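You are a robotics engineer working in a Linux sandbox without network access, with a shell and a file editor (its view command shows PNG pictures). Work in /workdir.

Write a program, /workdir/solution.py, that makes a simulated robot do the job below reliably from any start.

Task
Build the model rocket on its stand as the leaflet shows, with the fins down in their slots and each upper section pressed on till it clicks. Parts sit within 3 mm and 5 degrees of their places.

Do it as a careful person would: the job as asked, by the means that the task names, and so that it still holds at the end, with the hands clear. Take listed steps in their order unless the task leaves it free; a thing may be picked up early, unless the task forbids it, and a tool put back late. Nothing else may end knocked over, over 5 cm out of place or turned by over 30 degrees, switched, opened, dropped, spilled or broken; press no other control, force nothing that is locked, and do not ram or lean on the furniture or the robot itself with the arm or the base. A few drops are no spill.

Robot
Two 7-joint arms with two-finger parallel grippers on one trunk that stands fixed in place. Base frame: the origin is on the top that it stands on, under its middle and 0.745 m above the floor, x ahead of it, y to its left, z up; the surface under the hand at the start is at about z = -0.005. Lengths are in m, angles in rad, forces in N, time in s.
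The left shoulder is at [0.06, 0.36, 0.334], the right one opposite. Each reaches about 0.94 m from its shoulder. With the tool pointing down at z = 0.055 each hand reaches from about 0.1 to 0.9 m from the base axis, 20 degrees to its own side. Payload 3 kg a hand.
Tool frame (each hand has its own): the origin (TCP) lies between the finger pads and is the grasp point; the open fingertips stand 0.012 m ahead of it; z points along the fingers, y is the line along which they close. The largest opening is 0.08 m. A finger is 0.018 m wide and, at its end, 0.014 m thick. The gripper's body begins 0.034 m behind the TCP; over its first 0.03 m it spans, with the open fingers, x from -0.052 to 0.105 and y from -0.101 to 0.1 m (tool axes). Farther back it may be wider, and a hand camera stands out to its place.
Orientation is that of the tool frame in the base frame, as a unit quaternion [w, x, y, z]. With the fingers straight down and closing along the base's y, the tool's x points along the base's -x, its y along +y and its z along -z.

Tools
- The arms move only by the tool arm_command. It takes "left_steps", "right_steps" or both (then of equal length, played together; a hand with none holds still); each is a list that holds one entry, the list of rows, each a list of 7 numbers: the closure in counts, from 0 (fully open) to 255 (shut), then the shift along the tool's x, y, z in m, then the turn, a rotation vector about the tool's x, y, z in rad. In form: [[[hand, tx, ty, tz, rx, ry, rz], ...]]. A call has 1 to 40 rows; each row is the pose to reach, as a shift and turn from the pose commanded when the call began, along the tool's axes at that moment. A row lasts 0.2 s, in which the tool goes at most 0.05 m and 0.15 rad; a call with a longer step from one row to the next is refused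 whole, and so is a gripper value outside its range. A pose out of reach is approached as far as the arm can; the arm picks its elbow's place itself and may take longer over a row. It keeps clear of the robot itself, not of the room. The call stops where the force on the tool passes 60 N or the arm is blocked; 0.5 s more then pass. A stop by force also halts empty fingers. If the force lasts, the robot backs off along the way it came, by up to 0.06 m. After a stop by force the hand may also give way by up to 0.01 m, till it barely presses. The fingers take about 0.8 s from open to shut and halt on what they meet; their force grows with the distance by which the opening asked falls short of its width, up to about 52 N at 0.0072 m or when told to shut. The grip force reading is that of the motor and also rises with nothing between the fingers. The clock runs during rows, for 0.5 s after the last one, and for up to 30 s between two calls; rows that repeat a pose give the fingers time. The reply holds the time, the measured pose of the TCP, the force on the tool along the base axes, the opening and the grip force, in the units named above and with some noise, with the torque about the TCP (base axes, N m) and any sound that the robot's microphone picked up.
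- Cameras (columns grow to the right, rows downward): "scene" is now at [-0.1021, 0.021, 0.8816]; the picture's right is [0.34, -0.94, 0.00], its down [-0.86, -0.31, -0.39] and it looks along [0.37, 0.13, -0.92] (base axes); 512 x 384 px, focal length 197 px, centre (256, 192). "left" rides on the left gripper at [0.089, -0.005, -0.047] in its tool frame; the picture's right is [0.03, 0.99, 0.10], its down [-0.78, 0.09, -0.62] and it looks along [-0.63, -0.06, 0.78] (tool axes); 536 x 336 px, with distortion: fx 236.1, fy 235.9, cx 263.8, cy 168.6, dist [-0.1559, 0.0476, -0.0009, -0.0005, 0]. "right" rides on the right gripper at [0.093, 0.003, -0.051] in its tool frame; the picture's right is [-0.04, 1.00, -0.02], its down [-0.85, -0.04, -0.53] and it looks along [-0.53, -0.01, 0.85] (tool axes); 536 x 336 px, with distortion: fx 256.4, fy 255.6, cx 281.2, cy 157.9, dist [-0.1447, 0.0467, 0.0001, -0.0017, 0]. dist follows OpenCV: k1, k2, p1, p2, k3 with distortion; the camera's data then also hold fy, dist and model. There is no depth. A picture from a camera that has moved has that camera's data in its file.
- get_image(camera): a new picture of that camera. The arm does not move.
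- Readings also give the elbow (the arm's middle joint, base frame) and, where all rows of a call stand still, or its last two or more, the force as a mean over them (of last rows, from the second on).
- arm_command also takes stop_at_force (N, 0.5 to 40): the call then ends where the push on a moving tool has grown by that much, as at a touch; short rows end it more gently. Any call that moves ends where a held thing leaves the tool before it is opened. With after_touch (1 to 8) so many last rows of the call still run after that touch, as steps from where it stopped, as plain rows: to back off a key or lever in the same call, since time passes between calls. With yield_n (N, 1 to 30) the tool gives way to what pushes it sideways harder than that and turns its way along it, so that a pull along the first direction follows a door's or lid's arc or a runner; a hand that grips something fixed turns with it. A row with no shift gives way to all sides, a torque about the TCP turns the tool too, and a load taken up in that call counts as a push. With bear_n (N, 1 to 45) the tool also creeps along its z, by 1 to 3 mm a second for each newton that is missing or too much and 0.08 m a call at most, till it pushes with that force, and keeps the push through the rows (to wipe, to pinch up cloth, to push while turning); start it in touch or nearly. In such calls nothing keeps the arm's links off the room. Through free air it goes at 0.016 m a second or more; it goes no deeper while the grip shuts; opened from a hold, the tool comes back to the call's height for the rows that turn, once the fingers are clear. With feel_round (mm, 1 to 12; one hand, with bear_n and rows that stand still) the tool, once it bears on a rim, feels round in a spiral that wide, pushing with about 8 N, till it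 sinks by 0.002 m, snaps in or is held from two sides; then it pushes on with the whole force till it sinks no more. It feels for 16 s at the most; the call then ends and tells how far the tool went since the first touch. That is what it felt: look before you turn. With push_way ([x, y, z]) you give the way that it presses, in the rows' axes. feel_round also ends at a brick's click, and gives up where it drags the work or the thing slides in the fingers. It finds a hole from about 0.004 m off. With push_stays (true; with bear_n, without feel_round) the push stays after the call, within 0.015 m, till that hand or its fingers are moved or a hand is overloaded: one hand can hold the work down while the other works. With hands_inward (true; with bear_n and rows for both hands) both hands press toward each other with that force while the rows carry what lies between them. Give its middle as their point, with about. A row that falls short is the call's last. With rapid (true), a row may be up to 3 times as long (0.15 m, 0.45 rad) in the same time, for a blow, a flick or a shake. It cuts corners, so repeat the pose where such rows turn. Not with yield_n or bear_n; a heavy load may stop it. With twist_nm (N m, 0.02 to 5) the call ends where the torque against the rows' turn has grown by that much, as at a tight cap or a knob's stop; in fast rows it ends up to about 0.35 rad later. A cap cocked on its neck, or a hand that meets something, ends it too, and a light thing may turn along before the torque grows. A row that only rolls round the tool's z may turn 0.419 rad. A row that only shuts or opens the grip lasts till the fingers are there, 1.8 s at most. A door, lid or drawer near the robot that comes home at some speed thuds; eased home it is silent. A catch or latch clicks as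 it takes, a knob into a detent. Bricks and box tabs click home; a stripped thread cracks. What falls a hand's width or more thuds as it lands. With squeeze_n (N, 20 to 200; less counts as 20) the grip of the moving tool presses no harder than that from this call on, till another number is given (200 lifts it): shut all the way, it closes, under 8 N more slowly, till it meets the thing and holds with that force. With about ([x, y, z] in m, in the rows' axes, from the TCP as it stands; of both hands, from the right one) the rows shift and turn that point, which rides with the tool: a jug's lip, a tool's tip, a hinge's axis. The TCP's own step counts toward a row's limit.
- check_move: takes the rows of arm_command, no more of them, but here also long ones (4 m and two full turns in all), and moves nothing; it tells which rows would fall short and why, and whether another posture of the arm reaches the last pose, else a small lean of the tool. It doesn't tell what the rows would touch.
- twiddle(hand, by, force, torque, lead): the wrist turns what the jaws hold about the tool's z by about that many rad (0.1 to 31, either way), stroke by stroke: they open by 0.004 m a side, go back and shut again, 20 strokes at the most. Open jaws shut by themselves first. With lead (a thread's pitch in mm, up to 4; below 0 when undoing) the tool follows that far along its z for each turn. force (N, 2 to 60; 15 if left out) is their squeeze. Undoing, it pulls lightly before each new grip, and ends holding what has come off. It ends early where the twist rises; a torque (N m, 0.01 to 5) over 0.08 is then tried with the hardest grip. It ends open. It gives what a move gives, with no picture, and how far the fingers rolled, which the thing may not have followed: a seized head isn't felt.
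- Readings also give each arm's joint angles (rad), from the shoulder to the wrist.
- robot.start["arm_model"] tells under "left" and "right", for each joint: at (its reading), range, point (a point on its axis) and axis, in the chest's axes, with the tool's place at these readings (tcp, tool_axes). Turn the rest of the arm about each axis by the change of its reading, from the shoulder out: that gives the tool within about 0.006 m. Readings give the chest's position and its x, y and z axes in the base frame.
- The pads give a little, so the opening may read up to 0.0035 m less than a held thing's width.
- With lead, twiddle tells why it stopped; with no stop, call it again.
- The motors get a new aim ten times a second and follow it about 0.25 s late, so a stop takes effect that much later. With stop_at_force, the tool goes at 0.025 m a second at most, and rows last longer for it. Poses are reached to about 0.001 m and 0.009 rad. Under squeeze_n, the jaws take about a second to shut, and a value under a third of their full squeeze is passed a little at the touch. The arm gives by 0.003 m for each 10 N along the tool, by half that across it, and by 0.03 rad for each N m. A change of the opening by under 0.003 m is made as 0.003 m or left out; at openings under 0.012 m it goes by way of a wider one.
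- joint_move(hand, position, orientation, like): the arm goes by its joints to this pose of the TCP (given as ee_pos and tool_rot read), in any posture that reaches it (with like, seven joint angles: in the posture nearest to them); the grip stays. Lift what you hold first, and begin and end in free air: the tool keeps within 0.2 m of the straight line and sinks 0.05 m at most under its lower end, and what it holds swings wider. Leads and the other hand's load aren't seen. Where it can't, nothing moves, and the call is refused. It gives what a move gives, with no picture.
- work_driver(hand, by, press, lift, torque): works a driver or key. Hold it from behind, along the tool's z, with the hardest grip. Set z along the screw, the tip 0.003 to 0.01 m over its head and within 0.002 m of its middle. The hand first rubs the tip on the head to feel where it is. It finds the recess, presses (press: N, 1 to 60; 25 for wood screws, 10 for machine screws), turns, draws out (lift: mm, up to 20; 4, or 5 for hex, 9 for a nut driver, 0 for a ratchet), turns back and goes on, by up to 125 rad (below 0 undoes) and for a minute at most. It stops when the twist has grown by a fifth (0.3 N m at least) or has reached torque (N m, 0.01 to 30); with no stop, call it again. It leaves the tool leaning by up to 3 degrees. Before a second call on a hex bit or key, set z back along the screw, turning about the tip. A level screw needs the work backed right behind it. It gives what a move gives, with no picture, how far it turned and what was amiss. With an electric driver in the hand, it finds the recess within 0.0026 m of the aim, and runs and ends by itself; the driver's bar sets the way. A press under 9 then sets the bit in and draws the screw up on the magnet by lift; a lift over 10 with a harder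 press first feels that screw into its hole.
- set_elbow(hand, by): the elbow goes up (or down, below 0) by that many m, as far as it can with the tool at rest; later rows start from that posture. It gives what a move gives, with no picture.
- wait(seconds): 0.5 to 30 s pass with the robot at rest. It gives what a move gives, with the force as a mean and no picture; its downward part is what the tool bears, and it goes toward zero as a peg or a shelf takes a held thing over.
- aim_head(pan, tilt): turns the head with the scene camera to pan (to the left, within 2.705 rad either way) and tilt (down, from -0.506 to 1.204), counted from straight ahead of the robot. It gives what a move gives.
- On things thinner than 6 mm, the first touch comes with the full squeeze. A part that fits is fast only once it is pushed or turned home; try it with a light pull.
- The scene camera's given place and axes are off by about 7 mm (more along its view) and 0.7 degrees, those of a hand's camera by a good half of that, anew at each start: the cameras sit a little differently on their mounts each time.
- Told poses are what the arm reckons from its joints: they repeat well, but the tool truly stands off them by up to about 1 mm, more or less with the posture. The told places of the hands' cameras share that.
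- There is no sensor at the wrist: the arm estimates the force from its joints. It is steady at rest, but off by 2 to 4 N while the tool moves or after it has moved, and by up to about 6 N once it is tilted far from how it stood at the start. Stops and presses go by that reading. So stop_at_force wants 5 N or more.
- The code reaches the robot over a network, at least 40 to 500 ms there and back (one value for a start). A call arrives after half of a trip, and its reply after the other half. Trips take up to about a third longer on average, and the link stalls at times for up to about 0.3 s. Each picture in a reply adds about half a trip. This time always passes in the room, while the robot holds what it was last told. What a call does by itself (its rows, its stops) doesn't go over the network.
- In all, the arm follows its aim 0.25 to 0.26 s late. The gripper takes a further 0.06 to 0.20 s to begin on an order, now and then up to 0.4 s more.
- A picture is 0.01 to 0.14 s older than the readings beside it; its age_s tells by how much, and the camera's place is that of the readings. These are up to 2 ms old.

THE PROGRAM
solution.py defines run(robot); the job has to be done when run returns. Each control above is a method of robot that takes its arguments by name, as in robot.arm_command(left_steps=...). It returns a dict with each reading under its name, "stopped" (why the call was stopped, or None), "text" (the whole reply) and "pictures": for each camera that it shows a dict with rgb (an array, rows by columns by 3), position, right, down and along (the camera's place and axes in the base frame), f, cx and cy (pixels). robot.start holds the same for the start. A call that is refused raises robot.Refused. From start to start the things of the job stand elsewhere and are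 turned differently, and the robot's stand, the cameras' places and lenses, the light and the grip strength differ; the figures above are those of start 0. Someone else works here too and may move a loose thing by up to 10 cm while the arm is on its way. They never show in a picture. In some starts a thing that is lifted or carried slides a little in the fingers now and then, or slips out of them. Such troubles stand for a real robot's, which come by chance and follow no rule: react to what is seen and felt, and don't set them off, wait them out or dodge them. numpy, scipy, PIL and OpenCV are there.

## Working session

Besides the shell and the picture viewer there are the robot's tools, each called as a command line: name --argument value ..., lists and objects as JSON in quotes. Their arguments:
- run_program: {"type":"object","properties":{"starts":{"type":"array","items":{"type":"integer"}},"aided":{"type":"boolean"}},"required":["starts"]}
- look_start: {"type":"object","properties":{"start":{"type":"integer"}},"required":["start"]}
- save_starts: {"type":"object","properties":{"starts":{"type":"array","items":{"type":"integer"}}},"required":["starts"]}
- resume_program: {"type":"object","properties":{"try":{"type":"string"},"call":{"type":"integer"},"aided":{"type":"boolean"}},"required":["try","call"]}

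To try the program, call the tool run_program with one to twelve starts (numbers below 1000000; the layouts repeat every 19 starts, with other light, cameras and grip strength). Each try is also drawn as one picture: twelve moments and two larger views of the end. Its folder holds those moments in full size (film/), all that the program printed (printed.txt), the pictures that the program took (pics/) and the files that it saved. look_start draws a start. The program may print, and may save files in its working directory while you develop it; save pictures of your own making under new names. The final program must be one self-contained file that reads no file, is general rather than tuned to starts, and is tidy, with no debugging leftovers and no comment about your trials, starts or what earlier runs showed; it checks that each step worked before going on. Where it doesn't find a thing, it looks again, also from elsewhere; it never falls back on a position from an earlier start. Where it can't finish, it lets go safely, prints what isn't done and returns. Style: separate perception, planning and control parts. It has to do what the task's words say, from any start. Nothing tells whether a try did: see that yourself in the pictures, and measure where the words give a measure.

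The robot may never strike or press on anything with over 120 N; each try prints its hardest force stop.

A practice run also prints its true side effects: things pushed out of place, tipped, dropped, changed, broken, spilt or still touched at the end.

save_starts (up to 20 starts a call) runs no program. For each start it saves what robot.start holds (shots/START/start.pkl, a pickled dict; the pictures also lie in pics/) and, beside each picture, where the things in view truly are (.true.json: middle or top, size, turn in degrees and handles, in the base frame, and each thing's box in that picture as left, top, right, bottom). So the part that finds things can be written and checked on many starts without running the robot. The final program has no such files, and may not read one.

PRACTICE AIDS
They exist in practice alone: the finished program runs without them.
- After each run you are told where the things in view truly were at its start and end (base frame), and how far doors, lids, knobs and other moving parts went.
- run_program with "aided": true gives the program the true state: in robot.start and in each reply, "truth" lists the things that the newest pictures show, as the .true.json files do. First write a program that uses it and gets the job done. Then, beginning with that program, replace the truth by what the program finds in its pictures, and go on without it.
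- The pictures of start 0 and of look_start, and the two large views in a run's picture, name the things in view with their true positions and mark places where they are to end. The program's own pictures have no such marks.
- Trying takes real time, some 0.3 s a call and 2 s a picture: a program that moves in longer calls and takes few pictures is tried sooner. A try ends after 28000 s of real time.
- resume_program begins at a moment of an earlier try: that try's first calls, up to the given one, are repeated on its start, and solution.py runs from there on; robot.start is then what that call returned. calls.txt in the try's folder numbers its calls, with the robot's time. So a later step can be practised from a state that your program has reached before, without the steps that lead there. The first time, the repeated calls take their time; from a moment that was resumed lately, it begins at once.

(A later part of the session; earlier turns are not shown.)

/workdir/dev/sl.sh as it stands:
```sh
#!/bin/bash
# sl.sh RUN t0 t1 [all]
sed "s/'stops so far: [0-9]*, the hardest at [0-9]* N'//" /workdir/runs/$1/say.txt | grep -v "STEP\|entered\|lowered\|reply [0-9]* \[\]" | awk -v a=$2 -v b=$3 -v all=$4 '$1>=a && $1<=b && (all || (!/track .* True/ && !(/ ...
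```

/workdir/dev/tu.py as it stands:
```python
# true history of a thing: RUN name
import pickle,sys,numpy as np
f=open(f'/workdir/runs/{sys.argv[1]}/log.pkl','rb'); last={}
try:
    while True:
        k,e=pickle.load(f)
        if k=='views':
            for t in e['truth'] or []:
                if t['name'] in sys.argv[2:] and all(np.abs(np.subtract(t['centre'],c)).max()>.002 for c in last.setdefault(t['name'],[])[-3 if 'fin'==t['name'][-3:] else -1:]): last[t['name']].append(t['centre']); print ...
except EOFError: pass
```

run_program --starts '[38,41,42,43]' --aided true

```text
start 38: the program ran to its end; ended at 572 s after 460 calls; force stops 0; side effects: none; picture: runs/028_start38/film.png
truly, at the start (base frame, m): rocket stand middle [0.243, 0.085, 0.029], turned -99.0 degrees; fin can middle [0.314, 0.251, 0.023], turned 119.0 degrees; body tube middle [0.107, 0.194, 0.015], turned -9.0 degrees; payload bay middle [0.369, 0.06, 0.013], turned -77.0 degrees; nose cone middle [0.37, 0.147, 0.008], turned 31.0 degrees; leaflet middle [0.568, 0.413, 0.117], turned 85.0 degrees; leaflet middle [0.559, -0.007, 0.117], turned -94.0 degrees; fin holder middle [0.356, -0.063, 0.003], turned -105.0 degrees; flight camera middle [0.779, 0.348, 0.006], turned 16.0 degrees; leaflet middle [0.479, -0.475, 0.117], turned -95.0 degrees; stub antenna middle [0.796, 0.416, 0.012], turned 65.0 degrees; flight board middle [0.854, 0.292, 0.0], turned 109.0 degrees; planet carrier middle [0.334, -0.424, 0.007], turned -124.0 degrees
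truly, at the end (base frame, m): rocket stand middle [0.243, 0.086, 0.029], turned -99.0 degrees; fin can middle [0.243, 0.085, 0.053], turned 119.0 degrees; rocket fin middle [0.244, 0.12, 0.05], turned 89.0 degrees; rocket fin middle [0.213, 0.068, 0.05], turned -151.0 degrees; rocket fin middle [0.274, 0.067, 0.05], turned -31.0 degrees; body tube middle [0.243, 0.085, 0.117], turned -30.0 degrees; payload bay middle [0.243, 0.085, 0.181], turned -20.0 degrees; nose cone middle [0.243, 0.085, 0.231], turned -29.0 degrees
t 572 cpu 69 calls 460 pics 75 pecks [0, 3, 3, 0, 0, 0, 0, 0] grip 25
186 Trying again: fin 3 drags the stand.
186 put_down
567 The rocket is built.

start 41: the program ran to its end; ended at 688 s after 456 calls; force stops 0; side effects: none; picture: runs/028_start41/film.png
truly, at the start (base frame, m): rocket stand middle [0.167, 0.108, 0.029], turned -85.0 degrees; fin can middle [0.374, 0.117, 0.022], turned -165.0 degrees; rocket fin middle [0.272, -0.202, 0.02], turned -15.0 degrees; body tube middle [0.352, -0.003, 0.013], turned -31.0 degrees; payload bay middle [0.18, -0.132, 0.011], turned 107.0 degrees; nose cone middle [0.337, 0.263, 0.006], turned -94.0 degrees; leaflet middle [0.643, 0.256, 0.115], turned 68.0 degrees; leaflet middle [0.556, -0.172, 0.115], turned -117.0 degrees; fin holder middle [0.285, -0.158, 0.0], turned -105.0 degrees; flight camera middle [0.874, 0.161, 0.002], turned 84.0 degrees; leaflet middle [0.428, -0.593, 0.115], turned -114.0 degrees; planet carrier middle [0.268, -0.466, 0.005], turned -120.0 degrees; stub antenna middle [0.868, 0.226, 0.008], turned 37.0 degrees; quadcopter frame middle [0.904, -0.043, 0.007], turned 68.0 degrees; ring gear middle [0.176, -0.407, 0.005], turned -105.0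 degrees; flight board middle [0.942, 0.131, -0.004], turned 97.0 degrees
truly, at the end (base frame, m): rocket stand middle [0.167, 0.108, 0.029], turned -85.0 degrees; fin can middle [0.167, 0.108, 0.055], turned -151.0 degrees; rocket fin middle [0.187, 0.142, 0.052], turned 60.0 degrees; rocket fin middle [0.128, 0.109, 0.051], turned 179.0 degrees; rocket fin middle [0.186, 0.075, 0.051], turned -61.0 degrees; body tube middle [0.167, 0.108, 0.125], turned -30.0 degrees; payload bay middle [0.167, 0.108, 0.196], turned -30.0 degrees; nose cone middle [0.167, 0.108, 0.251], turned -20.0 degrees
t 688 cpu 62 calls 456 pics 71 pecks [0, 3, 2, 1, 0, 0, 0] grip 22
164 push_home
679 The rocket is built.

start 42: the program ran to its end; ended at 584 s after 397 calls; force stops 0; side effects: none; picture: runs/028_start42/film.png
truly, at the start (base frame, m): rocket stand middle [0.177, -0.059, 0.03], turned -62.0 degrees; fin can middle [0.312, 0.226, 0.023], turned -29.0 degrees; rocket fin middle [0.347, -0.092, 0.022], turned 16.0 degrees; rocket fin middle [0.365, -0.136, 0.022], turned 18.0 degrees; rocket fin middle [0.379, -0.183, 0.022], turned 15.0 degrees; body tube middle [0.407, 0.017, 0.015], turned 87.0 degrees; payload bay middle [0.333, 0.119, 0.013], turned 31.0 degrees; nose cone middle [0.165, 0.144, 0.008], turned 177.0 degrees; planet carrier middle [0.479, -0.345, 0.006], turned -129.0 degrees; leaflet middle [0.668, -0.468, 0.13], turned -82.0 degrees; ring gear middle [0.355, -0.42, 0.008], turned -82.0 degrees; leaflet middle [0.609, -0.032, 0.13], turned -82.0 degrees; leaflet middle [0.544, 0.406, 0.13], turned 99.0 degrees; fin holder middle [0.362, -0.138, 0.002], turned -74.0 degrees; quadcopter frame middle [0.877, 0.238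, 0.01], turned 86.0 degrees; gearbox bridge middle [0.491, -0.652, -0.003], turned -69.0 degrees
truly, at the end (base frame, m): rocket stand middle [0.177, -0.059, 0.03], turned -62.0 degrees; fin can middle [0.177, -0.06, 0.056], turned 57.0 degrees; rocket fin middle [0.145, -0.04, 0.052], turned 148.0 degrees; rocket fin middle [0.175, -0.097, 0.052], turned -92.0 degrees; rocket fin middle [0.21, -0.042, 0.052], turned 27.0 degrees; body tube middle [0.177, -0.06, 0.123], turned 28.0 degrees; payload bay middle [0.177, -0.06, 0.191], turned 9.0 degrees; nose cone middle [0.177, -0.06, 0.245], turned 0.0 degrees
t 584 cpu 66 calls 396 pics 67 pecks [0, 3, 2, 0, 0, 0, 0] grip 60
467 refused
578 The rocket is built.

start 43: the program ran to its end; ended at 606 s after 372 calls; force stops 0; side effects: none; picture: runs/028_start43/film.png
truly, at the start (base frame, m): rocket stand middle [0.146, -0.122, 0.026], turned -5.0 degrees; fin can middle [0.28, 0.206, 0.019], turned 155.0 degrees; rocket fin middle [0.352, -0.101, 0.017], turned 11.0 degrees; rocket fin middle [0.361, -0.15, 0.017], turned 11.0 degrees; rocket fin middle [0.37, -0.199, 0.017], turned 11.0 degrees; body tube middle [0.183, 0.039, 0.011], turned -135.0 degrees; payload bay middle [0.414, -0.001, 0.009], turned 132.0 degrees; nose cone middle [0.363, 0.093, 0.004], turned -119.0 degrees; leaflet middle [0.612, -0.096, 0.118], turned -77.0 degrees; ring gear middle [0.35, -0.537, 0.006], turned -78.0 degrees; planet carrier middle [0.483, -0.514, 0.003], turned -96.0 degrees; leaflet middle [0.487, 0.323, 0.118], turned 109.0 degrees; fin holder middle [0.362, -0.15, -0.001], turned -79.0 degrees; leaflet middle [0.672, -0.536, 0.118], turned -78.0 degrees
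truly, at the end (base frame, m): rocket stand middle [0.146, -0.122, 0.026], turned -5.0 degrees; fin can middle [0.146, -0.121, 0.051], turned 170.0 degrees; rocket fin middle [0.14, -0.157, 0.047], turned -100.0 degrees; rocket fin middle [0.179, -0.109, 0.047], turned 20.0 degrees; rocket fin middle [0.118, -0.098, 0.047], turned 140.0 degrees; body tube middle [0.146, -0.121, 0.115], turned 10.0 degrees; payload bay middle [0.146, -0.121, 0.181], turned 40.0 degrees; nose cone middle [0.146, -0.121, 0.233], turned 40.0 degrees
t 606 cpu 63 calls 372 pics 66 pecks [0, 1, 0, 3, 0, 0, 0] grip 37
366 slid fin [3.7, -3.4, -29.7]
599 The rocket is built.
```

```bash
cd /workdir && W=170 dev/sl.sh 028_start38 130 260 all; echo; W=170 dev/sl.sh 028_start41 110 200 all
```

```text
 132.8 track 11 stand True [0.3, -0.6, 1.7] [-0.3, -0.2, 0.0] clar 1.28 pts [153]
 132.8 on_rocket 12 fin can ('like 0.81', [-0.4, 0.3, 1.3])
 132.8 --- reach call 91 fin 3 right lean 8 hold 0.0 cost 1.1 
 140.1 track 13 fin 3 True [-0.3, 1.1, 0.7] [-0.0, 0.0, 0.1] clar 1.40 pts [172]
 143.4 track 14 fin 3 True [-1.0, 0.4, 1.3] [0.0, -0.1, -0.0] clar 1.41 pts [169, 176]
 150.3 in_hand 15 fin  [-0.1, -0.2, 0.5] [0.3, 0.0, 0.0] clar 1.51 w 0.0035
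 157.3 in_hand 16 fin  [0.2, -0.0, 0.2] [0.3, -0.1, 0.0] clar 1.53 w 0.0035
 161.4 in_hand 17 fin  [0.1, -0.2, 0.3] [0.3, -0.1, 0.0] clar 1.53 w 0.0035
 161.4 track 18 stand True [-1.4, 1.3, 1.2] [-0.1, 0.0, 0.6] clar 0.80 pts [340]
 164.0 in_hand 19 fin  [0.1, -0.2, 0.4] [0.3, 0.1, 0.0] clar 1.47 w 0.0035
 164.0 track 20 stand True [-0.0, 0.1, 0.2] [-0.0, 0.0, -3.8] clar 0.81 pts [342, 319]
 169.4 in_hand 21 fin  [0.3, -0.1, 0.2] [0.3, 0.1, 0.0] clar 1.46 w 0.0035
 169.4 track 22 stand True [0.1, 0.3, -0.3] [0.1, -0.0, -3.8] clar 0.98 pts [307]
 169.4   peck [-0.5, -0.1, 0.0] seen [-0.6, 0.6, 0.5] miss [-0.7, 0.4, 0.0]
 177.6 in_hand 23 fin  [0.3, -0.1, 0.2] [0.3, 0.0, 0.0] clar 1.47 w 0.0035
 177.6 track 24 stand True [0.1, 0.2, -0.1] [0.3, -0.1, -8.0] clar 1.00 pts [310]
 177.6   peck [0.8, 0.1, 0.4] seen [1.1, 1.5, 0.4] miss [0.5, 1.6, 0.0]
 183.7 in_hand 25 fin  [0.2, -0.1, 0.3] [0.3, 0.1, 0.0] clar 1.44 w 0.0035
 183.7 track 26 stand True [-0.2, -0.1, -0.1] [-0.3, 0.2, -16.1] clar 1.15 pts [304]
 183.7   peck [-0.1, -0.1, 0.5] seen [1.2, 2.5, 0.6] miss [-0.4, 2.5, 0.0]
 185.8 >>> Trying again: fin 3 drags the stand.
 185.8 --- put_down call 147
 189.6 in_hand 27 fin  [-0.1, -0.2, 0.5] [0.3, 0.0, 0.0] clar 1.53 w 0.0035
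 195.5    stop {'speed': 0.008, 'stop_at_force': 5} [0.3, -0.3, 7.5] [ 0.3  0.3 -0.3]
 198.8 --- reach call 157 fin 1 left lean 18 hold 0.3 cost 2.2 
 218.7 track 28 fin 1 True [-1.0, -1.0, 1.0] [-0.0, 0.0, -0.3] clar 1.45 pts [141]
 224.3 track 29 fin 1 True [-0.6, 0.2, 1.5] [-0.0, -0.0, -0.0] clar 1.44 pts [141, 166]
 231.2 in_hand 30 fin  [-0.2, 0.1, 0.6] [0.1, -0.1, 0.0] clar 1.46 w 0.0032
 237.3 in_hand 31 fin  [-0.4, 0.1, 0.7] [0.1, -0.3, 0.0] clar 1.53 w 0.0032
 240.3 in_hand 32 fin  [-0.4, 0.1, 0.7] [0.0, -0.2, 0.0] clar 1.52 w 0.0032
 240.3 track 33 stand True [0.8, -0.6, 0.8] [-0.1, -0.0, -0.0] clar 0.98 pts [294]
 242.9 in_hand 34 fin  [-0.4, 0.1, 0.7] [0.1, -0.3, 0.0] clar 1.46 w 0.0032
 242.9 track 35 stand True [-0.1, 0.1, 0.2] [-0.0, -0.0, -0.1] clar 0.97 pts [294, 277]
 248.2 in_hand 36 fin  [-0.4, 0.1, 0.7] [0.1, -0.3, 0.0] clar 1.43 w 0.0032
 248.2 track 37 stand True [-0.0, 0.3, -0.3] [0.1, -0.0, -0.0] clar 1.04 pts [270]
 248.2   peck [0.6, 0.2, -0.1] seen [0.6, -0.0, 0.2] miss [0.7, 0.2, 0.0]
 254.1 in_hand 38 fin  [-0.4, 0.1, 0.7] [0.1, -0.3, 0.0] clar 1.42 w 0.0032
 254.1 track 39 stand True [-0.1, -0.2, 0.1] [-0.0, 0.0, 0.1] clar 0.96 pts [270]
 254.1   peck [0.6, -0.9, 0.3] seen [0.7, -0.8, 0.2] miss [1.0, -0.6, 0.0]
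 259.9 in_hand 40 fin  [-0.4, 0.1, 0.6] [0.1, -0.3, 0.0] clar 1.43 w 0.0032
 259.9 track 41 stand True [-0.1, 0.1, 0.0] [0.0, -0.0, -0.1] clar 0.98 pts [270]
 259.9   peck [1.0, -0.1, 0.1] seen [1.1, -0.1, 0.1] miss [0.9, 0.3, 0.0]

 113.0 track 4 fin can True [0.0, -0.1, 0.0] [0.0, 0.0, 0.0] clar 1.08 pts [509, 505]
 125.2 in_hand 5 fin can  [-0.0, -0.0, 0.1] [0.0, 0.1, -0.0] clar 1.03 w 0.0438
 131.3 in_hand 6 fin can  [0.0, -0.0, 0.1] [0.0, 0.1, 0.0] clar 1.10 w 0.0438
 135.3 in_hand 7 fin can  [-0.0, -0.0, 0.1] [0.0, 0.1, 0.0] clar 1.15 w 0.0438
 135.3 track 8 stand True [0.2, 0.6, -1.5] [0.0, 0.1, -0.0] clar 1.08 pts [288]
 142.3 in_hand 9 fin can  [0.0, -0.0, 0.0] [0.0, 0.0, 0.0] clar 1.21 w 0.0438
 142.3 track 10 stand True [-0.0, -0.3, 0.1] [-0.0, 0.0, -0.1] clar 1.05 pts [288, 263]
 153.0    stop {'speed': 0.01, 'stop_at_force': 8} [-0.1, 0.5, 11.0] [ 0.8 -0.4  1.6]
 163.8 track 11 stand True [-0.6, 0.6, 0.3] [0.1, -0.3, 0.0] clar 1.10 pts [148]
 163.8 on_rocket 12 fin can ('like 0.98', [0.4, -0.0, 2.3])
 163.8 --- push_home call 101
 163.8 --- reach call 101 fin can right lean -0 hold -12.0 cost -11.9 
 174.9 track 13 fin can True [-0.5, -0.7, 0.5] [0.0, 0.1, -0.0] clar 1.19 pts [516]
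 179.1 track 14 fin can True [0.1, -0.0, -0.1] [-0.0, 0.1, 0.0] clar 1.11 pts [517, 530]
 184.3    stop {'speed': 0.01, 'stop_at_force': 12} [-0.5, 0.2, 52.1] [0.3 0.3 0.3]
 191.8 track 15 stand True [0.5, 0.0, 0.9] [-0.0, 0.1, -0.0] clar 1.20 pts [149]
 191.8 on_rocket 16 fin can ('like 1.22', [-0.2, -0.5, 1.2])
 191.8 --- reach call 117 fin 1 left lean 28 hold 0.6 cost 2.1 
```

```bash
cd /workdir && export OMP_NUM_THREADS=1 OPENBLAS_NUM_THREADS=1 && python3 dev/tu.py 028_start38 'fin can' | head -30; W=170 dev/sl.sh 028_start38 0 135 all; cat src/26_scene.py
```

```text
3 fin can [0.314, 0.251, 0.023] 119.0 0
105 fin can [0.313, 0.251, 0.082] 119.0 0
110 fin can [0.243, 0.087, 0.132] 120.0 0
113 fin can [0.242, 0.086, 0.108] 120.0 0
116 fin can [0.243, 0.086, 0.094] 120.0 0
133 fin can [0.243, 0.086, 0.053] 120.0 0
  49.5 survey 0 10 {'fin holder': [0.356, -0.063, 0.002], 'stand': [0.243, 0.085, 0.029], 'fin 1': [0.346, -0.111, 0.021], 'fin 2': [0.355, -0.063, 0.021], 'fin 3': [0.36
  88.3 track 1 stand True [-0.3, 0.1, -0.0] [0.2, -0.1, -0.0] clar 0.99 pts [316, 386, 385]
  88.3 gauge [-0.005  0.947] -> -0.0042 0.9386 [0.242 0.086 0.029]
  88.3 --- reach call 54 fin can right lean -0 hold 0.0 cost 0.1 
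  93.7 track 3 fin can True [-0.3, -0.9, 2.6] [0.2, 0.3, 0.8] clar 1.31 pts [552]
  97.0 track 4 fin can True [-0.1, 0.0, -0.7] [-0.0, 0.1, 0.1] clar 1.27 pts [553, 551]
 104.6 in_hand 5 fin can  [-0.2, -0.1, 0.4] [0.2, -0.1, 0.0] clar 1.13 w 0.0392
 109.6 in_hand 6 fin can  [-0.2, -0.1, 0.4] [0.2, -0.1, -0.0] clar 1.16 w 0.0392
 113.0 in_hand 7 fin can  [-0.2, -0.1, 0.4] [0.2, -0.1, -0.0] clar 1.12 w 0.0392
 113.0 track 8 stand True [0.4, -0.3, -0.2] [0.1, 0.3, 0.0] clar 1.20 pts [290]
 115.9 in_hand 9 fin can  [-0.1, -0.1, 0.4] [0.2, -0.0, 0.0] clar 1.07 w 0.0392
 115.9 track 10 stand True [0.1, -0.1, -0.1] [0.1, 0.1, 0.0] clar 1.20 pts [290, 267]
 124.9    stop {'speed': 0.01, 'stop_at_force': 8} [-0.2, -0.2, 10.5] [0.2 0.3 1.3]
 132.8 track 11 stand True [0.3, -0.6, 1.7] [-0.3, -0.2, 0.0] clar 1.28 pts [153]
 132.8 on_rocket 12 fin can ('like 0.81', [-0.4, 0.3, 1.3])
 132.8 --- reach call 91 fin 3 right lean 8 hold 0.0 cost 1.1 
# ======================================================================================
# PERCEPTION: what is known of the table
# ======================================================================================

FINS = ("fin 1", "fin 2", "fin 3")
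PARTS = {CAN.name: CAN, **dict.fromkeys(FINS, FIN), TUBE.name: TUBE, BAY.name: BAY, CONE.name: CONE}
KIT = {HOLDER.name: HOLDER, STAND.name: STAND, **PARTS}


def swivelled(thing, angles):
    """The thing, turned by each angle about the upright through its middle."""
    return [thing.at(T) for T in shift(thing.middle) @ turn("z", angles) @ shift(-thing.middle) @ thing.pose]


def refound(thing, views, others):
    """A resting thing, refitted near its pose, or None; the farther off, the more clearly it has to show."""
    def fitted(guess):
        return fit(guess, views, [0.002, 0.002, 0.0012, 0.004, 0.004, 0.05, 0], others)

    def merit(guess):
        return clarity(guess, views, others) - min(norm((guess.pose - thing.pose)[:3, 3]) / 0.02, 0.22)

    guesses = swivelled(thing, [0] if all(m.stands_round for m in thing.members) else [0, -0.08, 0.08, -0.16, 0.16])
    far = slide(guesses, views, lattice([0.01, 0.01, 0.001], 0.001), others, 0.1)
    start = far if merit(fitted(far)) > merit(fitted(thing)) + 0.04 else thing
    found = fitted(start.at(aligned(start.pose, slots_matched(fitted(start), views, others).pose)))
    return found if merit(found) > 0.48 else None


class Scene:
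    """The table's height, the kit's size, and each thing where it was last seen.

    A part that is built in is no thing of its own any more: it belongs to the stand."""

    def __init__(self, shoulders):
        self.floor, self.size = -0.005, 1.0
        self.robot, self.leaflets, self.clutter = trunk(shoulders), [], []
        self.things, self.lost, self.built = {}, {}, []
        self.placed = None   # a part that was left in the rocket and is still to be checked

    @property
    def rocket(self):
        return self.things[STAND.name]

    @property
    def due(self):
        """The kind of part that goes in next."""
        return list(PARTS.values())[len(self.built)]

    @property
    def yard(self):
        """The rectangle that holds the kit."""
        points = [thing.middle[:2] for thing in {**self.lost, **self.things}.values()] or [(-1, 0)]
        return np.array([np.min(points, 0), np.max(points, 0)])

    def others(self, *names):
        return self.robot + self.leaflets + [t for name, t in self.things.items() if name not in names]

    def loose(self, kind):
        """The names of the parts of that kind that are not in the rocket yet."""
        return [name for name in PARTS if PARTS[name] is kind and name not in self.built]

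    def open_to(self, point, eye):
        """Whether neither the robot nor a leaflet stands between the point and the eye."""
        return not any(thing.kind.shape.hides(thing.local(point[None]), thing.local(eye), 0.004)[0]
                       for thing in self.robot + self.leaflets)

    def base(self, kind, views=()):
        """The member of the rocket that takes a part of that kind; it has some play, which views settle."""
        members = self.rocket.members
        base = next(member for member in members if member.kind is JOINTS[kind].base)
        others = self.others(STAND.name) + [member for member in members if member is not base]
        return fit(base, views, [0.001, 0.001, 0.0007, 0.004, 0.004, 0.03, 0], others) if views else base

    def seats(self, kind, base=None):
        """The free places in the rocket for a part of that kind."""
        joint = JOINTS[kind]
        top = (base or self.base(kind)).place(0, 0, joint.seat[2] + joint.depth)
        top = frame(UP, top[:3, 0], top[:3, 3])
        down = shift(mm([joint.seat[0], 0, -joint.depth]) * self.size)
        seats = top @ turn("z", np.arange(3 if kind is FIN else 1) * THIRD) @ down
        taken = [member.pose for member in self.rocket.members if member.kind is kind]
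        return np.array([T for T in seats if all(T[:3, 0] @ fin[:3, 0] < 0.5 for fin in taken)])

    def seat(self, kind, like, base=None):
        """The free place for a part of that kind that is most like the pose."""
        seat = max(self.seats(kind, base), key=lambda T: T[:3, 0] @ like[:3, 0])
        return seat if kind is FIN else aligned(seat, like)

    def note(self, name, thing):
        """Notes where a thing is. The part that is due may be at its place in the rocket, or on its way down."""
        self.things[name] = thing
        self.lost.pop(name, None)
        if STAND.name in self.things and thing.kind is self.due:
            offset = (thing.pose - self.seat(thing.kind, thing.pose))[:3, 3]
            if norm(offset[:2]) < 0.008 and -0.01 < offset[2] < JOINTS[thing.kind].depth * MM + 0.03:
                self.placed = name

    def build_in(self, name):
        part = self.things.pop(name)
        self.things[STAND.name] = self.rocket.joined(part.at(self.seat(part.kind, part.pose)))
        self.built.append(name)
        self.placed = None

    def lose(self, name):
        """Notes that a thing is not where it was. The holder and the fins in it go together."""
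        holder = self.things.get(HOLDER.name)
        rack = [member for member in (HOLDER.name, *FINS) if holder and member in self.things
                and (abs(holder.local(self.things[member].middle)) < [0.06, 0.016, 0.035]).all()]
        for member in rack if name in rack else [name]:
            self.lost[member] = self.things.pop(member)
        self.placed = None if name == self.placed else self.placed

    def recheck(self, views, area):
        """Refits the things within the area; returns the names of those that have clearly gone."""
        known = list(self.things)
        for name in known:
            thing = self.things.get(name)
            if thing and name != self.placed and inside(area, thing.middle):
                if points_shown(thing, views, self.others(name)) > 250 and not self.track(name, views):
                    self.lose(name)
        return [name for name in known if name not in self.things]

    def track(self, name, views):
        """Refits a resting thing near its known pose; False if the views do not show it there."""
        thing = self.things[name]
        if name == STAND.name:
            thing = thing.at(frame(UP, thing.pose[:3, 0], (*thing.pose[:2, 3], self.floor)))
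        found = refound(thing, views, self.others(name))
        self.things[name] = found or thing
        return found is not None

    def gauge(self, views):
        """Takes the kit's size and the table's height from close views of the bare stand."""
        stand, others = self.rocket, self.others(STAND.name)
        sized = [Thing(STAND, stand.pose, stand.size + change) for change in np.arange(-3, 4) * 0.012]
        stand = slide(sized, views, lattice([0.005] * 3, 0.001), others)
        stand = self.things[STAND.name] = fit(stand, views, [0.003, 0.003, 0.003, 0, 0, 0, 0.02], others)
        for name, thing in self.things.items():
            if thing is not stand:
                sized = Thing(thing.kind, thing.pose, thing.size if thing.kind is HOLDER else stand.size)
                offset = np.r_[(thing.middle - sized.middle)[:2], stand.pose[2, 3] - self.floor]
                self.things[name] = sized.at(shift(offset) @ thing.pose)
        self.floor, self.size = stand.pose[2, 3], stand.size

    def survey(self, views, names, area=WORK_AREA):
        """Adds what the views show, within the area, of those of the named things that are missing."""
        order = (HOLDER.name, STAND.name, *FINS, TUBE.name, CONE.name, BAY.name, CAN.name)
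        for name in sorted(order, key=lambda name: name in FINS and name in self.lost):
            wanted = name in names or name == HOLDER.name and set(names) & set(FINS)
            thing = wanted and name not in self.things and self.seek(name, views, area)
            if thing:
                if name == STAND.name and name not in self.lost:
                    self.floor, self.size = thing.pose[2, 3], thing.size
                self.note(name, thing)
                self.clutter = [lump for lump in self.clutter if norm(lump.middle - thing.middle) > thing.reach]

    def seek(self, name, views, area):
        kind, others, former = KIT[name], self.others(), self.lost.get(name)
        if kind is FIN and HOLDER.name in self.things:
            fin = fin_in_holder(self.things[HOLDER.name], self.size, views, others)
            if fin or not former:
                return fin
        if former and name in PARTS and area is not WORK_AREA:
            may_sit = kind is self.due and STAND.name in self.things and inside(area, self.rocket.middle)
            return (find_fallen(kind, self.size, self.floor, views, others, area)
                    or may_sit and self.on_rocket(name, views))
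        if former:
            return (name not in PARTS and refound(former, views, others)
                    or find(former.kind, former.size, self.floor, views, others, area))
        gauged = STAND.name in self.things and kind is not HOLDER
        return find(kind, self.size, self.floor, views, others, area, (0.001, 0) if gauged else (0.004, 0.04))

    def on_rocket(self, name, views):
        """The part as it sits at or over a free place in the rocket, or None."""
        kind, best, best_merit = PARTS[name], None, 0.7
        others = self.others(name, STAND.name) + (self.rocket.members if kind is FIN else [])
        depth = JOINTS[kind].depth * MM * self.size
        for seat in self.seats(kind, self.base(kind, views)):
            part = Thing(kind, raised(seat, depth / 2 - 0.0025), self.size)
            part = slide([part], views, lattice([0.001, 0.001, depth / 2], 0.001), others)
            part = slots_matched(slide([part], views, lattice([0.0014] * 3, 0.0007), others), views, others)
            over_seat = shift((seat - part.pose)[:3, 3] * [1, 1, 0]) @ part.pose
            part = fit(part, views, [0.0003, 0.0003, 0.004, 0.01, 0.01, 0.03, 0], others, over_seat, over_seat)
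            merit = clarity(part, views, others) if kind is CAN else likeness(part, views, others, 100)
            if merit > best_merit:
                best, best_merit = part, merit
        return best
```

```bash
cd /workdir && sed -n 1,86p src/24_fit.py; grep -n "def slots_matched" -A22 src/*.py; cat src/22_views.py
```

```text
# ======================================================================================
# PERCEPTION: fitting a thing to pictures
# ======================================================================================

def traces(thing, views, others=(), most=1000):
    """The thing's traces in those views that show enough of it past the other things."""
    found = [Trace(view, thing, others, most) for view in views]
    return [trace for trace in found if len(trace.points) >= 15]


def edge_support(found, offsets=np.zeros((1, 3))):
    """How well the traces lie on edges, from 0 to 1, for each shift of the thing."""
    if not found:
        return np.zeros(len(offsets))
    return np.average([trace.support(offsets) for trace in found], 0, [len(t.points) for t in found])


def slide(guesses, views, offsets, others=(), toll=0.03):
    """The guess, shifted by one of the offsets, whose edges the views bear out best.

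    The longest shift is taken only where it gains more support than the toll."""
    best, best_merit = guesses[0], -np.inf
    for guess in guesses:
        merit = edge_support(traces(guess, views, others, 200), offsets)
        merit = merit - toll * norm(offsets) / max(norm(offsets).max(), MM)
        if merit.max() > best_merit:
            best, best_merit = guess.at(shift(offsets[merit.argmax()]) @ guess.pose), merit.max()
    return best


def fit(thing, views, spread, others=(), about=None, expected=None, reaches=(4, 3, 2, 2)):
    """Draws the thing onto the edges near it.

    spread tells how far it may be off the expected pose: three shifts and three turns in the
    frame about (by default, the base's axes at its middle), and its size."""
    about = shift(thing.middle) if about is None else about
    expected = thing.pose if expected is None else expected
    spread = np.maximum(spread, 1e-6)
    view_spread = 0.25 * MM * min(1.0, np.ptp([view.eye for view in views], axis=0).max() / 0.2 + 0.1)

    def moved(x):
        step = x[:7] * spread
        return Thing(thing.kind, about @ from_step(step) @ inv(about) @ expected, thing.size + step[6])

    def misses(x):
        T, slips = moved(x).scaled, x[7:].reshape(-1, 3) * view_spread
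        return np.concatenate([t.misses(t.view.to_camera @ shift(slips[views.index(t.view)]) @ T)
                               for t in found])

    x = np.zeros(7 + 3 * len(views))
    x[:6] = to_step(inv(about) @ thing.pose @ inv(expected) @ about) / spread[:6]
    for reach in reaches:
        found = [trace.match(reach) for trace in traces(moved(x), views, others)]
        if found:
            weights = np.concatenate([t.weights * min(1, 0.15 / t.local[:, 2].mean()) for t in found])
            x = robust_solve(misses, weights, x, 0.4 * reach)
    return moved(x)


def slots_matched(thing, views, others=()):
    """The thing, turned about its axis so that the fin can's slots lie on the dark spots of its top, if they show."""
    can = next((member for member in thing.members[::-1] if member.kind is not FIN), thing)
    if can.kind is not CAN:
        return thing
    angles = np.arange(72) * np.pi / 36
    ring = apply(can.scaled, Turned.ring(13.6 * MM, CAN.shape.height, angles)[0])
    wave, spread = 0j, 1e-9
    for view in views:
        shown = view.shows(ring, others)
        if shown.mean() > 0.45 and unit(view.eye - ring[0]) @ can.pose[:3, 2] > 0.4:
            light = np.log(pick(view.tones, view.project(ring[shown]))[:, 0] + 10)
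            wave += np.mean((light.mean() - light) * np.exp(3j * angles[shown]))
            spread += light.std()
    angle = np.angle(wave) / 3
    return thing.at(thing.pose @ turn("z", angle)) if abs(wave) > 0.38 * spread and abs(angle) > 0.12 else thing


def outline_mask(thing, view):
    """The pixels that the thing covers."""
    shape, mask = thing.kind.shape, np.zeros(view.rgb.shape[:2], np.uint8)
    for faces in shape.prisms:
        corners = view.project(apply(thing.scaled, np.vstack(faces)))
        cv2.fillConvexPoly(mask, cv2.convexHull((corners * 8).astype(np.int32)), 1, shift=3)
    return mask > 0


src/24_fit.py:60:def slots_matched(thing, views, others=()):
src/24_fit.py-61-    """The thing, turned about its axis so that the fin can's slots lie on the dark spots of its top, if they show."""
src/24_fit.py-62-    can = next((member for member in thing.members[::-1] if member.kind is not FIN), thing)
src/24_fit.py-63-    if can.kind is not CAN:
src/24_fit.py-64-        return thing
src/24_fit.py-65-    angles = np.arange(72) * np.pi / 36
src/24_fit.py-66-    ring = apply(can.scaled, Turned.ring(13.6 * MM, CAN.shape.height, angles)[0])
src/24_fit.py-67-    wave, spread = 0j, 1e-9
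src/24_fit.py-68-    for view in views:
src/24_fit.py-69-        shown = view.shows(ring, others)
src/24_fit.py-70-        if shown.mean() > 0.45 and unit(view.eye - ring[0]) @ can.pose[:3, 2] > 0.4:
src/24_fit.py-71-            light = np.log(pick(view.tones, view.project(ring[shown]))[:, 0] + 10)
src/24_fit.py-72-            wave += np.mean((light.mean() - light) * np.exp(3j * angles[shown]))
src/24_fit.py-73-            spread += light.std()
src/24_fit.py-74-    angle = np.angle(wave) / 3
src/24_fit.py-75-    return thing.at(thing.pose @ turn("z", angle)) if abs(wave) > 0.38 * spread and abs(angle) > 0.12 else thing
src/24_fit.py-76-
src/24_fit.py-77-
src/24_fit.py-78-def outline_mask(thing, view):
src/24_fit.py-79-    """The pixels that the thing covers."""
src/24_fit.py-80-    shape, mask = thing.kind.shape, np.zeros(view.rgb.shape[:2], np.uint8)
src/24_fit.py-81-    for faces in shape.prisms:
src/24_fit.py-82-        corners = view.project(apply(thing.scaled, np.vstack(faces)))
# ======================================================================================
# PERCEPTION: pictures, and the edges of a shape in them
# ======================================================================================

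def told_pose(picture):
    """A picture's camera pose as the robot tells it: x right, y down, z ahead."""
    u, _, vt = np.linalg.svd(np.stack([picture[k] for k in ("right", "down", "along")], 1))
    return pose(u @ vt, picture["position"])


def pick(image, pixels):
    """The image's values at (column, row) positions of any array shape."""
    flat = pixels.reshape(-1, 2).astype(np.float32)
    grid = np.zeros((len(flat) // 512 + 1, 512, 2), np.float32)
    grid.reshape(-1, 2)[:len(flat)] = flat
    values = cv2.remap(image, grid, None, cv2.INTER_LINEAR, borderMode=cv2.BORDER_REPLICATE)
    return values.reshape((-1,) + image.shape[2:])[:len(flat)].reshape(pixels.shape[:-1] + image.shape[2:])


def grain_of(tones):
    """Each pixel's edge direction as a vector of the doubled angle, up to 1 long."""
    gx, gy = (cv2.Sobel(tones, cv2.CV_32F, i, 1 - i) / 8 for i in (1, 0))
    xx, yy, xy = (gx * gx).sum(2), (gy * gy).sum(2), (gx * gy).sum(2)
    field = np.dstack([xx - yy, 2 * xy]) / (xx + yy + 16)[..., None]
    return np.pad(cv2.GaussianBlur(field, (0, 0), 0.7)[1:-1, 1:-1], ((1, 1), (1, 1), (0, 0)))


class View:
    """A picture with its camera. A hand camera's view also knows its tool and fingers."""

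    # Brightness and two colour differences; colour counts more, as shadows have none.
    CHANNELS = np.array([[0.33, 0.34, 0.33], [0.9, -0.9, 0], [-0.4, -0.4, 0.8]], np.float32)

    def __init__(self, picture, tool=None, opening=0.0):
        self.picture, self.rgb = picture, np.ascontiguousarray(picture["rgb"])
        self.size = np.array(self.rgb.shape[1::-1])
        self.focal = np.array([picture["f"], picture.get("fy", picture["f"])], float)
        self.centre = np.array([picture["cx"], picture["cy"]], float) - 0.5
        self.dist = np.array(picture.get("dist", np.zeros(5)), float)
        self.tool, self.opening = tool, opening
        self.told = told_pose(picture)
        self.place(self.told)
        self.smooth = cv2.GaussianBlur(self.rgb.astype(np.float32), (0, 0), 0.7)
        self.tones = self.smooth @ self.CHANNELS.T
        self.screens = [] if tool is None else [Thing(fingers(round(opening / MM)), tool)]

    def grain(self):
        return grain_of(self.tones)

    def colours(self):
        """A mask for each colour name, judged against the grey of the table."""
        top = self.smooth.max(2)
        plain = (self.smooth.min(2) > 0.7 * top) & (top > 60) & (top < 240)
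        grey = np.median(self.smooth[plain][::7], 0) if plain.any() else np.float32(128)
        hue, purity, light = cv2.split(cv2.cvtColor(self.smooth / grey, cv2.COLOR_RGB2HSV))
        masks = {"red": ((hue < 22) | (hue > 338)) & (purity > 0.28) & (light > 0.2),
                 "wood": (hue > 22) & (hue < 90) & (purity > 0.13) & (light > 0.4),
                 "blue": (hue > 195) & (hue < 245) & (purity > 0.22) & (light > 0.2),
                 "black": light < 0.5,
                 "any": (purity > 0.35) & (light > 0.4)}
        return {name: mask.astype(np.float32) for name, mask in masks.items()}

    def place(self, T):
        self.pose, self.to_camera, self.eye = T, inv(T), T[:3, 3]

    def pixels(self, local):
        """Where points given in the camera's frame show."""
        k1, k2, p1, p2, k3 = self.dist.tolist()
        depth = np.maximum(local[..., 2], 1e-4)
        x, y = local[..., 0] / depth, local[..., 1] / depth
        r2 = np.minimum(x * x + y * y, 4.0)
        radial = 1 + r2 * (k1 + r2 * (k2 + r2 * k3))
        bent = [x * radial + 2 * p1 * x * y + p2 * (r2 + 2 * x * x),
                y * radial + p1 * (r2 + 2 * y * y) + 2 * p2 * x * y]
        return np.stack(bent, -1) * self.focal + self.centre

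    def project(self, points):
        return self.pixels(apply(self.to_camera, points))

    def frames(self, points, border=3):
        """Whether the points lie inside the picture."""
        local = apply(self.to_camera, points)
        pixels = self.pixels(local)
        ahead = local[..., 2] > 0.6 * norm(local[..., :2])
        return ahead & (pixels > border).all(-1) & (pixels < self.size - 1 - border).all(-1)

    def shows(self, points, others=()):
        """Whether the points lie in the picture, hidden by no finger and by none of the things."""
        shown = self.frames(points)
        rays = unit(points - self.eye)
        for thing in self.screens + list(others):
            way = thing.middle - self.eye
            near = shown & (way @ way - (rays @ way) ** 2 < (thing.reach + 0.003) ** 2)
            if near.any():
                shown[near] = ~thing.kind.shape.hides(thing.local(points[near]), thing.local(self.eye), 2 * MM)
        return shown

    def local_rays(self, pixels):
        seen = ((np.asarray(pixels, float) - self.centre) / self.focal).reshape(-1, 1, 2)
        steps = (cv2.TERM_CRITERIA_COUNT, 30, 0)
        flat = cv2.undistortPointsIter(seen, np.eye(3), self.dist, None, None, steps)[:, 0]
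        return unit(np.c_[flat, np.ones(len(flat))])

    def on_level(self, pixels, z):
        """Where the rays through the pixels meet a level; far away if they do not."""
        rays = self.local_rays(pixels) @ self.pose[:3, :3].T
        return self.eye + rays * ((z - self.eye[2]) / np.minimum(rays[:, 2:], -1e-3))


class Trace:
    """The edge points of a thing that a view shows, and the picture's edges near them."""

    def __init__(self, view, thing, others=(), most=1000):
        self.view, shape, T = view, thing.kind.shape, thing.scaled
        eye = thing.local(view.eye)
        points, ways, shown = shape.edges(eye)
        shown &= np.arange(len(points)) % (len(points) // most + 1) == 0
        shown &= abs(np.sum(ways * unit(eye - points), 1)) < np.resize([0.995, 0.95, 0.97, 0.9], len(points))
        shown[shown] = view.shows(apply(T, points[shown]), others)
        shown[shown] = ~shape.hides(points[shown], eye, -0.15 * MM)
        self.points = points[shown]
        self.local = apply(view.to_camera @ T, self.points)
        self.pixels = view.pixels(self.local)
        way = unit(view.project(apply(T, self.points + 1e-4 * ways[shown])) - self.pixels)
        self.normals = way[:, ::-1] * [1, -1]
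        self.stress = np.ones(len(way))   # how much each point counts toward the support

    def spans(self):
        """How much upright and how much level edge each point stands for; points on one spot share it."""
        crowding = np.exp(-(cdist(self.pixels, self.pixels) / 2.5) ** 2).sum(1)
        return self.normals ** 2 / crowding[:, None]

    def support(self, offsets):
        """How well the picture's edges run along the points, for each shift in the base frame."""
        nx, ny = self.normals.T
        local = self.local + (offsets @ self.view.pose[:3, :3])[:, None]
        grain = pick(self.view.grain, self.view.pixels(local.astype(np.float32)))
        wanted = np.c_[nx * nx - ny * ny, 2 * nx * ny] * self.stress[:, None]
        return grain.reshape(len(offsets), -1) @ wanted.ravel() / max(self.stress.sum(), 1)

    def match(self, reach):
        """Takes the best edge within that many pixels across each point."""
        steps = np.arange(-reach - 1, reach + 1.01, 0.5)
        sideways = self.normals[:, None, None, ::-1] * [1, -1] * np.array([-1.2, 0, 1.2])[:, None]
        grid = self.pixels[:, None, None] + self.normals[:, None, None] * steps[:, None, None] + sideways
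        profile = pick(self.view.tones, grid).mean(2)
        slope = norm(profile[:, 2:] - profile[:, :-2])
        left, middle, right = slope[:, :-2], slope[:, 1:-1], slope[:, 2:]
        merit = ((middle >= left) & (middle > right)) * middle / (middle + 12)
        best = (merit * np.exp(-(steps[2:-2] / reach) ** 2)).argmax(1)
        rows = np.arange(len(best))
        a, b, c = left[rows, best], middle[rows, best], right[rows, best]
        offset = steps[2:-2][best] + np.clip(0.25 * (c - a) / np.maximum(2 * b - a - c, 1e-6), -.25, .25)
        self.found = self.pixels + self.normals * offset[:, None]
        self.weights = np.clip((b - 2) / 6, 0, 1) * (merit[rows, best] > 0)
        return self

    def misses(self, to_camera):
        """Distances in pixels from the matched edges, for a pose in the camera's frame."""
        return np.sum((self.view.pixels(apply(to_camera, self.points)) - self.found) * self.normals, 1)


def robust_solve(misses, weights, x, width, noise=1.0, rounds=4):
    """Minimises the misses, with little regard for those beyond width, plus |x| squared."""
    base, start = misses(x), x
    J = np.stack([(misses(x + step) - base) / 1e-3 for step in np.eye(len(x)) * 1e-3], 1)
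    for _ in range(rounds):
        miss = base + J @ (x - start)
        w = weights / (1 + (miss / width) ** 2) ** 2 / noise ** 2
        H = J.T @ (J * w[:, None]) + np.eye(len(x))
        x = x - np.linalg.solve(H, J.T @ (w * miss) + x)
    return x
```

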